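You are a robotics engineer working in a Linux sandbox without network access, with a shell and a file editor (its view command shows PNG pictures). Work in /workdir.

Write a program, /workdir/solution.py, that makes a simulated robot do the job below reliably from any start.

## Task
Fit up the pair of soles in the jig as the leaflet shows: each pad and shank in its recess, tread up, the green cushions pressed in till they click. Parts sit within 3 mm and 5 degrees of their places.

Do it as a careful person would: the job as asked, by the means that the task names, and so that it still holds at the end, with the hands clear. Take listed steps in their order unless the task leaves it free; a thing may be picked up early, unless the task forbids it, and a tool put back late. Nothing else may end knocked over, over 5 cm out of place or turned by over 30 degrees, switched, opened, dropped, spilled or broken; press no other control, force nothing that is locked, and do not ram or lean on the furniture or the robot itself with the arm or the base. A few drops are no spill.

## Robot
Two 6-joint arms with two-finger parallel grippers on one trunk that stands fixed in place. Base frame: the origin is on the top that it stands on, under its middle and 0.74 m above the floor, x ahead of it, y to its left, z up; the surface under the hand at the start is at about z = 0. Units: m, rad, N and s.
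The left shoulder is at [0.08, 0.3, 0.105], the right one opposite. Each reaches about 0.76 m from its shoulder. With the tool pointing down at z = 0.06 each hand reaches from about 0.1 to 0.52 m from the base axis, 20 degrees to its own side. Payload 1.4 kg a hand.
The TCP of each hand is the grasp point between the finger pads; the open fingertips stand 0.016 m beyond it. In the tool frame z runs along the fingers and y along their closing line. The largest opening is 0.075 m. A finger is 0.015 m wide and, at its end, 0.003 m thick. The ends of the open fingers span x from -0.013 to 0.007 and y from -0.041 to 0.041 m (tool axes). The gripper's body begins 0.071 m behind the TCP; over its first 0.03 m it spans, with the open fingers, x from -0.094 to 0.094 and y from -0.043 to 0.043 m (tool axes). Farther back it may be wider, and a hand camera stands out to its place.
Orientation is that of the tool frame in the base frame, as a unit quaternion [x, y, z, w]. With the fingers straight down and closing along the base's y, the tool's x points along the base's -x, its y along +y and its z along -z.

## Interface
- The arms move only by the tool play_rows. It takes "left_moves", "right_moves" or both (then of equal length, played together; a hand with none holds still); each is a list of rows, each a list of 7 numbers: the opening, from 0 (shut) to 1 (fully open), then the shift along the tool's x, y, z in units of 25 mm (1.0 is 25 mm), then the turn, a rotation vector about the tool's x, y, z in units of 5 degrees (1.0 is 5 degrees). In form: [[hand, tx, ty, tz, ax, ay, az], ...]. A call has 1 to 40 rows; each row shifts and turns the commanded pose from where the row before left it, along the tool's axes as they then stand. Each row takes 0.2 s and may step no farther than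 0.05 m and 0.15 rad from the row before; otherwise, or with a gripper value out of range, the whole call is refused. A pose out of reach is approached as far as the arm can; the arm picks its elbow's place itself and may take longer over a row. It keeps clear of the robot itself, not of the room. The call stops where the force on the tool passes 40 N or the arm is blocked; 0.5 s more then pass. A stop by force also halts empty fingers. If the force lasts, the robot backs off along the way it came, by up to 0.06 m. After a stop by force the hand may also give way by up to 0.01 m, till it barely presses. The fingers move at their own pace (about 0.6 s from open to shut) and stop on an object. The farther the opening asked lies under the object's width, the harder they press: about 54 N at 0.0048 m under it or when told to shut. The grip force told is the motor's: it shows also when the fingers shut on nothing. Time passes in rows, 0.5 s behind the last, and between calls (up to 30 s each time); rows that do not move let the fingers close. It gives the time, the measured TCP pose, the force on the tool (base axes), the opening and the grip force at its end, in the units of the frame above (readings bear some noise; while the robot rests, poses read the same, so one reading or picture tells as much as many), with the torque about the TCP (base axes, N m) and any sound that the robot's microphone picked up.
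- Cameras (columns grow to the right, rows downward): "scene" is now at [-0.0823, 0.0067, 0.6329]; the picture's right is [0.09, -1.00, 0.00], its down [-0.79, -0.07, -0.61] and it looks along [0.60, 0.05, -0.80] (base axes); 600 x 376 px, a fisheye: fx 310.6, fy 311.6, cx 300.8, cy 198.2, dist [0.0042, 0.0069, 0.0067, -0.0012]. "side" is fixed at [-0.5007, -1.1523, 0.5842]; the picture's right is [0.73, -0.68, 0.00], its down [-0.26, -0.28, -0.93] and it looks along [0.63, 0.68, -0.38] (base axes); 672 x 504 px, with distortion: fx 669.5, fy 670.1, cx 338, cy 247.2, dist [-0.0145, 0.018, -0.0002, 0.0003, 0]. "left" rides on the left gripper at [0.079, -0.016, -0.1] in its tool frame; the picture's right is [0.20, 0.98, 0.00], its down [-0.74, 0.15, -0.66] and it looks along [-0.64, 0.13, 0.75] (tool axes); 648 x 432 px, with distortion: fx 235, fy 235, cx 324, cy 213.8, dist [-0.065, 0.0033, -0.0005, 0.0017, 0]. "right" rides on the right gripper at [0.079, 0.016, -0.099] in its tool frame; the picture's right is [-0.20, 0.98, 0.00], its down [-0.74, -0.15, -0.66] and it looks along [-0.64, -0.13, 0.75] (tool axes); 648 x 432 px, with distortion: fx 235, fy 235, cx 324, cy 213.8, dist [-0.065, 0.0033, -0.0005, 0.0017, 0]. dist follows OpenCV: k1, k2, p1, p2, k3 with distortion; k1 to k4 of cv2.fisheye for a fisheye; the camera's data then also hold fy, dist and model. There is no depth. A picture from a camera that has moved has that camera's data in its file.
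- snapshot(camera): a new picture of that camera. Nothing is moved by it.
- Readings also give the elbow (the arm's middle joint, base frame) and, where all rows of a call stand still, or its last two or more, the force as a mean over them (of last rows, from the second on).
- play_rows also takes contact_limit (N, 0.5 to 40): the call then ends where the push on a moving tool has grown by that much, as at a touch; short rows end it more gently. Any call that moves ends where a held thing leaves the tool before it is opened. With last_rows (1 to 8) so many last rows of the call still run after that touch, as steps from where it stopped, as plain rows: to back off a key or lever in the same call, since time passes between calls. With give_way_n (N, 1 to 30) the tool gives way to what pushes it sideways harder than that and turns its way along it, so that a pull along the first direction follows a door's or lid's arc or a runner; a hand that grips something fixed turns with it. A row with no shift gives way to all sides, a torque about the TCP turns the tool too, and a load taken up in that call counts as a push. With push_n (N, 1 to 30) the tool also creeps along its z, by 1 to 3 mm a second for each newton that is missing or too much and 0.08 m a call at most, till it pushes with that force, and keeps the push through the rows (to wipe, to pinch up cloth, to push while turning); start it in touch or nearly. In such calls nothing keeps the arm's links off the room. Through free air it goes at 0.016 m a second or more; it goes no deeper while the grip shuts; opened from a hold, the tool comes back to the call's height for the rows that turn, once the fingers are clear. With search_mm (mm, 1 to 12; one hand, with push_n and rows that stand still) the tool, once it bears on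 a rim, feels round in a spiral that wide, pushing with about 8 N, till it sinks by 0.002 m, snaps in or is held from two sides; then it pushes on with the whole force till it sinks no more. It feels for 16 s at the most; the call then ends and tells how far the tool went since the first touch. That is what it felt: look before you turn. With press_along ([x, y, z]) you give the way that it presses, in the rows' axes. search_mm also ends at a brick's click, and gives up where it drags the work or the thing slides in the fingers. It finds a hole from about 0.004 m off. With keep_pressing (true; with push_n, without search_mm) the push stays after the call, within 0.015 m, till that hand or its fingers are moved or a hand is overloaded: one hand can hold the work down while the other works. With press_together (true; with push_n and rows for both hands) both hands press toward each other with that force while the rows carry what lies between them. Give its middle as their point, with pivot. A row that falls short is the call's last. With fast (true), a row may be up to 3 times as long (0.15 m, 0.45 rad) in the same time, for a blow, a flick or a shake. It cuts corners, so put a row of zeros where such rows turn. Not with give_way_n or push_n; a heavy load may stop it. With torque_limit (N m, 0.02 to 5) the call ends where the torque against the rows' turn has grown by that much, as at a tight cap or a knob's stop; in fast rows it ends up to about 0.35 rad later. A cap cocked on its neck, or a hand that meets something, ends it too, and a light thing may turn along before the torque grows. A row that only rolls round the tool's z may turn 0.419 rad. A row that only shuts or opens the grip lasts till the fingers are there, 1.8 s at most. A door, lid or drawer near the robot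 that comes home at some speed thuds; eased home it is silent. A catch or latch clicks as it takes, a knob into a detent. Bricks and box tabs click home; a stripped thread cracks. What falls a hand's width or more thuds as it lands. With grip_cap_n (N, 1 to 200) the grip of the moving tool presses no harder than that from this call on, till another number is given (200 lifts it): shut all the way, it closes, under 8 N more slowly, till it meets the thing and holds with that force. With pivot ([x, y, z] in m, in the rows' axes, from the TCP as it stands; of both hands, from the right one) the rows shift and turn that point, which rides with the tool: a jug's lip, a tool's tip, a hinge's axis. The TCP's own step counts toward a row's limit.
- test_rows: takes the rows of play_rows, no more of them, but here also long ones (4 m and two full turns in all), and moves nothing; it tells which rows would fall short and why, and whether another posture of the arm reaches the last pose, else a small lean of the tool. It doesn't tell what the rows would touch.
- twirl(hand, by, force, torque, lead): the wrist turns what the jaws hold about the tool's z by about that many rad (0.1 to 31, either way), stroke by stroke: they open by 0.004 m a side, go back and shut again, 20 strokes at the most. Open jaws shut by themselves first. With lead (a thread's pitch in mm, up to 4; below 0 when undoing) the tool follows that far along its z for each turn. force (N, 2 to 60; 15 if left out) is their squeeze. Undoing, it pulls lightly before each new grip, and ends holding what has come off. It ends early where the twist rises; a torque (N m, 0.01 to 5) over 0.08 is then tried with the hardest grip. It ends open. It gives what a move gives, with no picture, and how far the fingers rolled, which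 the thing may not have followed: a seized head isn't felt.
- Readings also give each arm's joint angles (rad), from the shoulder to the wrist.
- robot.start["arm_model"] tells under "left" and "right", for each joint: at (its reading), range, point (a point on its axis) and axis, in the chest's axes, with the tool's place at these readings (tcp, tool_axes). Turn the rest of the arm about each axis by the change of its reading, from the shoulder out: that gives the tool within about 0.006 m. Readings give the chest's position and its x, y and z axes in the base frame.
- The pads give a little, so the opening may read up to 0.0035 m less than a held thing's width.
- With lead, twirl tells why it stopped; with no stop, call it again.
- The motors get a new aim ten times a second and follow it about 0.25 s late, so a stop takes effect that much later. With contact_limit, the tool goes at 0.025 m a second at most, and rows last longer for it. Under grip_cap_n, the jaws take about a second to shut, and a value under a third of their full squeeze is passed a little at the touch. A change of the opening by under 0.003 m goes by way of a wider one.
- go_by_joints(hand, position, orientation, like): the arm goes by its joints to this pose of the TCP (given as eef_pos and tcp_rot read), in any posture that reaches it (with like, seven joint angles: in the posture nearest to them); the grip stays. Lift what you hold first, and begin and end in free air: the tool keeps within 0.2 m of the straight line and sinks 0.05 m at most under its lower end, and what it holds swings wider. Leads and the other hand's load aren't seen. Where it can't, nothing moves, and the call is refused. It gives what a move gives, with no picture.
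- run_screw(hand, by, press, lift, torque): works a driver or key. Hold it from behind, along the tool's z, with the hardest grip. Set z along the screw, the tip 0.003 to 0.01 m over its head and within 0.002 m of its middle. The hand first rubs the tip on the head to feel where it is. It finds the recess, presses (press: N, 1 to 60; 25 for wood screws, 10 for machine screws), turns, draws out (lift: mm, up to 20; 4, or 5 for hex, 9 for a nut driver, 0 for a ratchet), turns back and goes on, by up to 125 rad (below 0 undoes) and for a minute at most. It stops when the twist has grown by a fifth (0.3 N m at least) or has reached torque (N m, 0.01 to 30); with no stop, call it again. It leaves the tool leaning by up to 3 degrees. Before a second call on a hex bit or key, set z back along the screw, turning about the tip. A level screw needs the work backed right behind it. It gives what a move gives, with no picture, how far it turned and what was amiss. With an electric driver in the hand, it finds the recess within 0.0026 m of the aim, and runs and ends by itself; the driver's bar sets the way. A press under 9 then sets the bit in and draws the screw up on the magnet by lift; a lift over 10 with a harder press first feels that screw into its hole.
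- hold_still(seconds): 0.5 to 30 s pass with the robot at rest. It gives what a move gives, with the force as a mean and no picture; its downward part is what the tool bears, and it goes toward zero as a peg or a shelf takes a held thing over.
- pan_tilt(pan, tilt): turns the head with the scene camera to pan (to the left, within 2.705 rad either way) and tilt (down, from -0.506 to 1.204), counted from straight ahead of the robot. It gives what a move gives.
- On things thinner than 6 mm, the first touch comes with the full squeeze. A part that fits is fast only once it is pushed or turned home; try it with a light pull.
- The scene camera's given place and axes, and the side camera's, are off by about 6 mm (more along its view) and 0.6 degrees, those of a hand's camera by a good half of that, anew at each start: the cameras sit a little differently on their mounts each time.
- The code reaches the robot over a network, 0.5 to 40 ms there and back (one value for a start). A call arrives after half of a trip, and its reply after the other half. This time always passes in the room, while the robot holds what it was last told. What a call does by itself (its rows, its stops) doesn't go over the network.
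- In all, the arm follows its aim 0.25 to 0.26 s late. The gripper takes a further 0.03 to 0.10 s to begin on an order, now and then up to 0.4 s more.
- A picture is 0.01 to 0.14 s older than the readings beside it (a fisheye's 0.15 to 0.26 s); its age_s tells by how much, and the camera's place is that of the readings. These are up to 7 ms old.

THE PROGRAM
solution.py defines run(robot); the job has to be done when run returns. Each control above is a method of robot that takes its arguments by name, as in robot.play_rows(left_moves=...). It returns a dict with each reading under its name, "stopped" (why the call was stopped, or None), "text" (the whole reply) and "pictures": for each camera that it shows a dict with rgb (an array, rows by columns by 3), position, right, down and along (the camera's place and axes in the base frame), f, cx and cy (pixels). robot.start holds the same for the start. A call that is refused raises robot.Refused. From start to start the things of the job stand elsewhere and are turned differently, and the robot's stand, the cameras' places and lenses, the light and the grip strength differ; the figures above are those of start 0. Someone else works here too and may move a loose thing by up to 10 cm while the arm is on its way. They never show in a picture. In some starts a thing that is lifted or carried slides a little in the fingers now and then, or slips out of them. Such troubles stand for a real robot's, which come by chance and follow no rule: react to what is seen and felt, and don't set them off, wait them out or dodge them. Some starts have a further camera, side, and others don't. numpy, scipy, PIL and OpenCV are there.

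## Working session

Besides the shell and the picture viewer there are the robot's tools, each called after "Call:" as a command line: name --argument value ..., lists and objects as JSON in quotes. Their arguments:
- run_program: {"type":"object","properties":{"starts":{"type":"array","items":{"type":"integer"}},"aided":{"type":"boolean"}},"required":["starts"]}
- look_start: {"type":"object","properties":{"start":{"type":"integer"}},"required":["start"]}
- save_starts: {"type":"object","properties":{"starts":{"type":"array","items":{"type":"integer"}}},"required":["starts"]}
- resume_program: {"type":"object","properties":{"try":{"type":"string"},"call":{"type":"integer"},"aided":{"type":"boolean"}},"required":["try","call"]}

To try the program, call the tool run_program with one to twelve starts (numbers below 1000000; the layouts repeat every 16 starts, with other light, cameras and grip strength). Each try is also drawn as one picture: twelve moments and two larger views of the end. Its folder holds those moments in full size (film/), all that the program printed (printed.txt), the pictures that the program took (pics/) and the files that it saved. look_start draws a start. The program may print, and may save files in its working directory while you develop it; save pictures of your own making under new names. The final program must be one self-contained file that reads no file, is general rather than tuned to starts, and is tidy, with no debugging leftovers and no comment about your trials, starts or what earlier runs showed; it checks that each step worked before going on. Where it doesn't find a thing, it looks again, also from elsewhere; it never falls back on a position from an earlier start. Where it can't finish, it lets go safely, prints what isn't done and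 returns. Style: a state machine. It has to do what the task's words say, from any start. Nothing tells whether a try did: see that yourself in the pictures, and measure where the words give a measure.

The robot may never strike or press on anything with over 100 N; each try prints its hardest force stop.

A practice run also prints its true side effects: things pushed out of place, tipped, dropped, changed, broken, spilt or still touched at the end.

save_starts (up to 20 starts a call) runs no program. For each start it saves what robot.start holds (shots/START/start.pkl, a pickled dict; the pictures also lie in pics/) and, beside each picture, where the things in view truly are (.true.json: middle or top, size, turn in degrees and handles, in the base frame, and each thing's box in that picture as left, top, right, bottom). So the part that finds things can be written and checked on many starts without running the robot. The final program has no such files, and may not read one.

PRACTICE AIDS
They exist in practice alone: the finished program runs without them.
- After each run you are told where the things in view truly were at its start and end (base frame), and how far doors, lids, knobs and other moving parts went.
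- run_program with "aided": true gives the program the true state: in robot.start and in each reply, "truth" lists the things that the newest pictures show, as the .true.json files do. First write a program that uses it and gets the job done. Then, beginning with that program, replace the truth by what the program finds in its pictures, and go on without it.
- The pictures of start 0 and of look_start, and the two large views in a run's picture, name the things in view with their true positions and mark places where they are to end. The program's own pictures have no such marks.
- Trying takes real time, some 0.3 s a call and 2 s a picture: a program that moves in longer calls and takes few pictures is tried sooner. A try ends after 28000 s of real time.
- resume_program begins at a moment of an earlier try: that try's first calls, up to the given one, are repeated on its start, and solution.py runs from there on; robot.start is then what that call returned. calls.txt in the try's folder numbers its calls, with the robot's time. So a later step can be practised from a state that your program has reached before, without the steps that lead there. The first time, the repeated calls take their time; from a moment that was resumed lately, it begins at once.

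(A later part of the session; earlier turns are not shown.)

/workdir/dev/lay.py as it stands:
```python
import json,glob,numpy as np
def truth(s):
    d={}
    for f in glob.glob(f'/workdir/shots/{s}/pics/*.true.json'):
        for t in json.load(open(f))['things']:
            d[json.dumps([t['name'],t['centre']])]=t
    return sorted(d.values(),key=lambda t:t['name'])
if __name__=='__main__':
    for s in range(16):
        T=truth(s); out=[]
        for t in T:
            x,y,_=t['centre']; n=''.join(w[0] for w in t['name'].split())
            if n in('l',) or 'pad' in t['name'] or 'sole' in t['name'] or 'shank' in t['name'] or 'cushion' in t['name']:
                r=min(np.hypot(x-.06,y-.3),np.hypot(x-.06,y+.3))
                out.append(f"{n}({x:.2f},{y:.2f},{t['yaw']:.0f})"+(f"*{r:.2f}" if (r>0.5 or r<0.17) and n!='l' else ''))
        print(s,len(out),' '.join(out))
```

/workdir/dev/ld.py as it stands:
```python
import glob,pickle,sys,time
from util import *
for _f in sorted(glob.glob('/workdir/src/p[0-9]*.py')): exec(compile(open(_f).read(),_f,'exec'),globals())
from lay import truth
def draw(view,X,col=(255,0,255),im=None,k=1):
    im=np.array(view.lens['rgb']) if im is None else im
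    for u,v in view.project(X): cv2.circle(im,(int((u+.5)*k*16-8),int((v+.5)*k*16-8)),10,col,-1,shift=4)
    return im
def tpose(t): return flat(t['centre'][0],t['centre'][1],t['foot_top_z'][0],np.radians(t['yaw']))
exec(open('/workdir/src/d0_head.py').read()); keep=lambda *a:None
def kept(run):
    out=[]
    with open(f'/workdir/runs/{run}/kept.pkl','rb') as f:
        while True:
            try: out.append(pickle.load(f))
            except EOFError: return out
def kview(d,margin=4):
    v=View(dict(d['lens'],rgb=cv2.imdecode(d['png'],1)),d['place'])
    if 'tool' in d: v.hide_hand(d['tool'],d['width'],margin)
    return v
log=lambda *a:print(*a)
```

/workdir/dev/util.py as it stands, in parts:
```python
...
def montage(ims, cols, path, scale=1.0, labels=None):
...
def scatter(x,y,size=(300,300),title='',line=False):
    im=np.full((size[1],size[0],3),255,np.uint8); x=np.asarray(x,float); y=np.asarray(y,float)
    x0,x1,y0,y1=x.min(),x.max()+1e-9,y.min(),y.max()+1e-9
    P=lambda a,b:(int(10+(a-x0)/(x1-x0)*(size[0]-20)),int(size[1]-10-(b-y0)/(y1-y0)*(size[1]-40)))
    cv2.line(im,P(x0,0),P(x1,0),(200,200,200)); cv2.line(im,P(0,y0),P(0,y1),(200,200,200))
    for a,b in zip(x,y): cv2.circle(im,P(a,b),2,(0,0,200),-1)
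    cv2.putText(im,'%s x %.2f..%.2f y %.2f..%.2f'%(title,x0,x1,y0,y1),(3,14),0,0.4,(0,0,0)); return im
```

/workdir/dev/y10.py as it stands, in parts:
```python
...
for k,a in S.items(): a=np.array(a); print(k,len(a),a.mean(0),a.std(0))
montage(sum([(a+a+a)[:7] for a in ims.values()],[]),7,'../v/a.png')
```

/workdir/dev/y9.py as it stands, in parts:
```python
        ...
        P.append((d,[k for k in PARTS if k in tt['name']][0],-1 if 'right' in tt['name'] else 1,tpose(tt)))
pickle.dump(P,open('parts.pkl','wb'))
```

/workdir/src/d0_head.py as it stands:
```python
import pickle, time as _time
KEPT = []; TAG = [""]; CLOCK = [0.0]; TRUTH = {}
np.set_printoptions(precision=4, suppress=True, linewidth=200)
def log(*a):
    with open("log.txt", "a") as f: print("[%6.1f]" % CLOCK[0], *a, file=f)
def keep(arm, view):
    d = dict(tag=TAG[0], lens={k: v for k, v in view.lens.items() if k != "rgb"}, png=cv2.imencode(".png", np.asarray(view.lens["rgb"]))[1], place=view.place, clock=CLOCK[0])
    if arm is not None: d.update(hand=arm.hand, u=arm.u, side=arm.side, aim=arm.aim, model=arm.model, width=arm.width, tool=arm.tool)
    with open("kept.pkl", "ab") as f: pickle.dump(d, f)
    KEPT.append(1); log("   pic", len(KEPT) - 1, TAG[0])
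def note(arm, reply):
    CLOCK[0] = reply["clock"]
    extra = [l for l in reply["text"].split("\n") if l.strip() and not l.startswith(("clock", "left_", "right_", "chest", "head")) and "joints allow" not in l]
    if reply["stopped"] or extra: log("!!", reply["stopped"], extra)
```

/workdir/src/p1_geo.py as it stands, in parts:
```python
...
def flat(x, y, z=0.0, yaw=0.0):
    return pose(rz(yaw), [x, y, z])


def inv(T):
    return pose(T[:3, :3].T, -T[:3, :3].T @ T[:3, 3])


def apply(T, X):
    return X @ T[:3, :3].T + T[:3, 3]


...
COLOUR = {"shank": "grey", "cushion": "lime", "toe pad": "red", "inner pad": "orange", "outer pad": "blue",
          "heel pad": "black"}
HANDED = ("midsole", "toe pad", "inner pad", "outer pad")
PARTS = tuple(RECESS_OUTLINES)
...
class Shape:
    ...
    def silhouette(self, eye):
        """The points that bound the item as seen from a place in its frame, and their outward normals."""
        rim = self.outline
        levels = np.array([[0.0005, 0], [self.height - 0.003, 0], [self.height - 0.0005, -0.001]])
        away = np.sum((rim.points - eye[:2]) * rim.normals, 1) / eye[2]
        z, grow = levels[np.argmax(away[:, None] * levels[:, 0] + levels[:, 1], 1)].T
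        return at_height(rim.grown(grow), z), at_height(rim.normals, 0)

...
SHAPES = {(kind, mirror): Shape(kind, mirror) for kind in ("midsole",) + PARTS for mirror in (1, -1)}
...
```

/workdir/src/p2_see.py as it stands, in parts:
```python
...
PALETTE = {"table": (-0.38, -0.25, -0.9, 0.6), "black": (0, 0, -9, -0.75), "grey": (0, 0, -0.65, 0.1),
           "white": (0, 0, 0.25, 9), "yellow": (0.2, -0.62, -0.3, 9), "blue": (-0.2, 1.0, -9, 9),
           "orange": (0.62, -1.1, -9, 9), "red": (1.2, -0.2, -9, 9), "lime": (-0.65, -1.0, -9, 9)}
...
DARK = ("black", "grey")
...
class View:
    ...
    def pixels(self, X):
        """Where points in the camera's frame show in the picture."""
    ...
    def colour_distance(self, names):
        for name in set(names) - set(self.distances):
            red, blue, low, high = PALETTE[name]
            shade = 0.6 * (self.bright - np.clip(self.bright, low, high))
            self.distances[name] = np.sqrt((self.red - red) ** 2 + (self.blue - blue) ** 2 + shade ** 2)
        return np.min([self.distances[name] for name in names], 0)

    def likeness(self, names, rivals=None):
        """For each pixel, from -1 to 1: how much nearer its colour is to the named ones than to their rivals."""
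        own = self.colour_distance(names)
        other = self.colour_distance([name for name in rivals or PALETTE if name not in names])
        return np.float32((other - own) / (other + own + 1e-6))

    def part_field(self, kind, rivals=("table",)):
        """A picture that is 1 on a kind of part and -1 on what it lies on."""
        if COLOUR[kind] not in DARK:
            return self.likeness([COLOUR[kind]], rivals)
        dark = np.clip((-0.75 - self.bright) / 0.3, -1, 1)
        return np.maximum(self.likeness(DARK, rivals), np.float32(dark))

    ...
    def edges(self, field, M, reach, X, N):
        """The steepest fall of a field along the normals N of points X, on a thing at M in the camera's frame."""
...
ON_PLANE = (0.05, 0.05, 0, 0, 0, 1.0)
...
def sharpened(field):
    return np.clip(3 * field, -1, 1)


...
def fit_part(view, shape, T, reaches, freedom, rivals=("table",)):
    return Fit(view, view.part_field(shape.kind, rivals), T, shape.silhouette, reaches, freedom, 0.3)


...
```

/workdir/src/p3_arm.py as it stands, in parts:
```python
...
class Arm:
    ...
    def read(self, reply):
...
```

View /workdir/v/a.png

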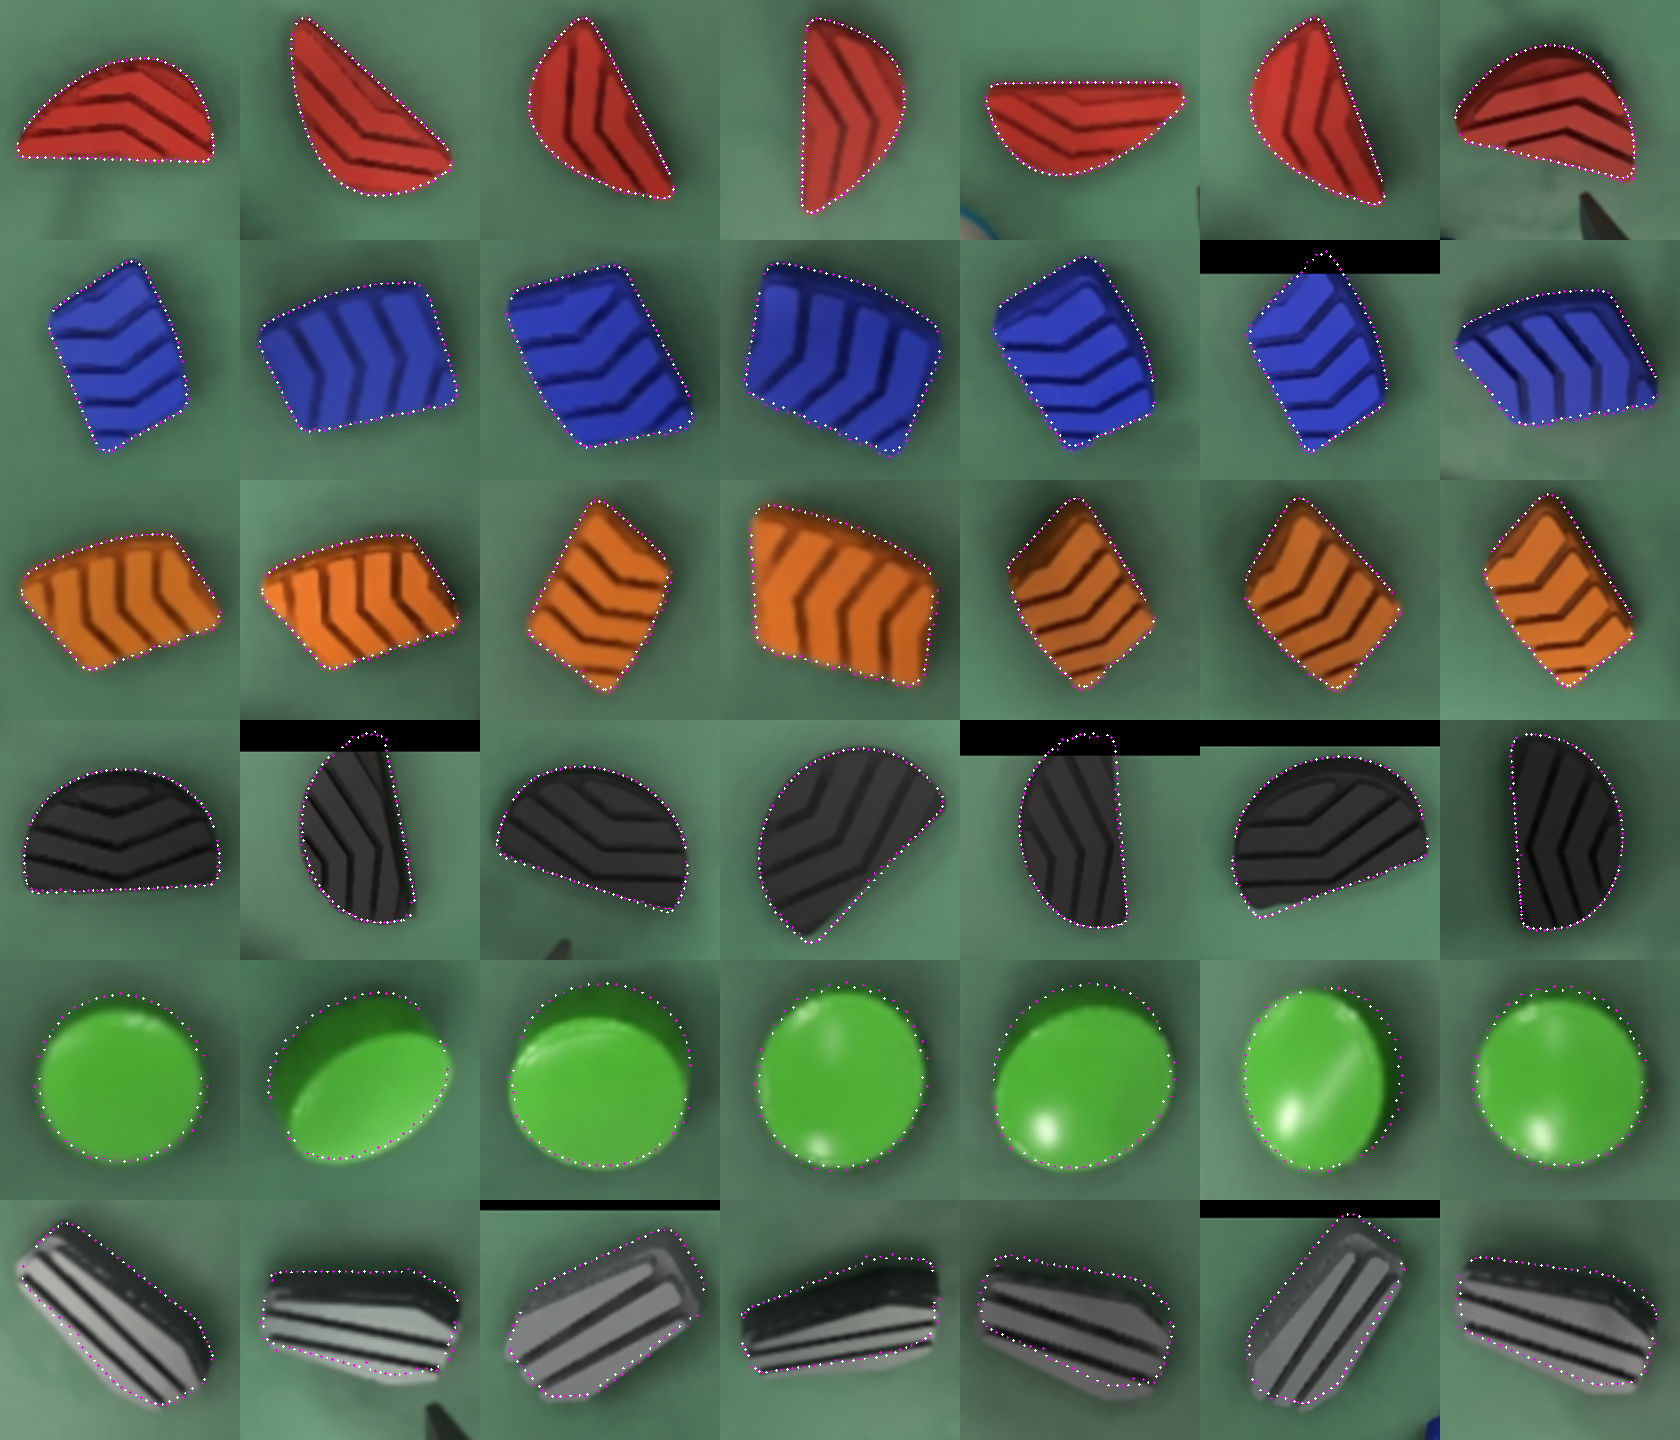

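```bash
cd /workdir/src; python - <<'E'
def sub(f,a,b,n=1):
    s=open(f).read(); assert s.count(a)>=1,(f,a); open(f,'w').write(s.replace(a,b))
sub('p2_see.py','''            red, blue, low, high = PALETTE[name]
''','''            red, blue, low, high = PALETTE[name]
            if name == "table":
                near = np.float32((np.hypot(self.red - red, self.blue - blue) < 0.25) & (self.bright > -0.5))
                weight = cv2.blur(near, (41, 41)) + 0.02
                red, blue = ((cv2.blur(near * plane, (41, 41)) + 0.02 * usual) / weight
                             for plane, usual in ((self.red, red), (self.blue, blue)))
''')
sub('p2_see.py','''        if COLOUR[kind] not in DARK:
            return self.likeness([COLOUR[kind]], rivals)
        dark = np.clip((-0.75 - self.bright) / 0.3, -1, 1)
        return np.maximum(self.likeness(DARK, rivals), np.float32(dark))''','''        if COLOUR[kind] in DARK:
            field = np.maximum(self.likeness(DARK, rivals), np.float32(-0.8 - self.bright))
        else:
            field = self.likeness([COLOUR[kind]], rivals)
        return cv2.GaussianBlur(sharpened(field), (0, 0), 0.6)''')
sub('p1_geo.py','''        levels = np.array([[0.0005, 0], [self.height - 0.003, 0], [self.height - 0.0005, -0.001]])
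        away = np.sum((rim.points - eye[:2]) * rim.normals, 1) / eye[2]
        z, grow = levels[np.argmax(away[:, None] * levels[:, 0] + levels[:, 1], 1)].T
''','''        levels = np.array(PROFILES[self.kind]) / 1000
        away = np.sum((rim.points - eye[:2]) * rim.normals, 1) / eye[2]
        z, grow = levels[np.argmax(away[:, None] * levels[:, 0] + levels[:, 1], 1)].T
''')
sub('p1_geo.py','''HANDED =''','''# A part's side as heights in mm, each with how far it stands out there beyond the outline.
PROFILES = {kind: [(0, 0), (8, 0), (10.5, -1)] for kind in COLOUR}
HANDED =''')
E
cd ../dev; cat > y11.py <<'E'
from ld import *
import collections
from scipy.optimize import least_squares
P=pickle.load(open('parts.pkl','rb')); D=collections.defaultdict(list); ims=[]
for d,kind,m,T in P:
    v=kview(d); sh=SHAPES[kind,m]; f=fit_part(v,sh,T,(7,5,3,3,3),ON_PLANE)
    if f.seen<0.8 or f.support<0.3: continue
    M=inv(v.place)@f.pose; X,N=sh.silhouette(inv(M)[:3,3]); q,n,st,ok=v.edges(v.part_field(kind),M,3,X,N); ok&=st>0.5
    D[kind].append((v,sh,f.pose,q,n,ok))
for kind,A in D.items():
    def res(x,full=False):
        PROFILES[kind]=[(0,x[0]),(x[1],x[0]),(SHAPES[kind,1].height*1000-0.3,x[2])]; r=[];aw=[]
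        for j,(v,sh,T,q,n,ok) in enumerate(A):
            e=x[3+4*j:7+4*j]; M=inv(v.place)@T@flat(e[0]/1e3,e[1]/1e3,e[3]/1e3,e[2]/30); eye=inv(M)[:3,3]; X,N=sh.silhouette(eye)
            r.append(np.sum((v.pixels(apply(M,X))-q)*n,1)[ok]); aw.append((np.sum((X[:,:2]-eye[:2])*N[:,:2],1)/eye[2])[ok])
        if full: return np.concatenate(r),np.concatenate(aw)
        return np.r_[np.concatenate(r),x[6::4]*3,x[5::4]*0.01]
    s=least_squares(res,np.r_[0,8,-1,np.zeros(4*len(A))],loss='soft_l1',f_scale=0.5,max_nfev=15)
    r,aw=res(s.x,True); print(kind,s.x[:3].round(2),np.median(np.abs(r)).round(2),s.x[6::4].round(1))
    ims.append(scatter(np.clip(aw,-1.5,1.5),np.clip(-r,-2,2),title=kind))
montage(ims,6,'../v/a.png')
E
python y11.py
```

```text
toe pad [-0.05  8.91 -0.93] 0.18 [-0.6 -0.6  0.1 -0.1  0.   0.  -0.1  1.   1.6  1.3  2.1  1.9  2.2]
outer pad [ 0.41  7.77 -0.85] 0.19 [-2.1 -1.8 -1.5  0.2  0.   0.1 -0.1  0.6  0.2  0.3  1.1  0. ]
inner pad [ 0.08  8.53 -1.43] 0.2 [-0.  -0.   0.   0.1 -1.  -0.2 -0.1 -0.   0.   0.6  0.1 -0.   0.6]
heel pad [-0.23  7.34 -1.37] 0.2 [-0.   3.2 -0.4 -1.3 -0.1 -0.3  2.1  0. ]
cushion [ 0.57  7.   -4.16] 0.21 [-0.  -0.1 -0.1 -0.1 -0.  -0.  -0.   0.3]
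shank [0.75 7.34 0.11] 0.29 [-0.1  0.  -0.9  0.1  0.  -0.3  0.3]
```

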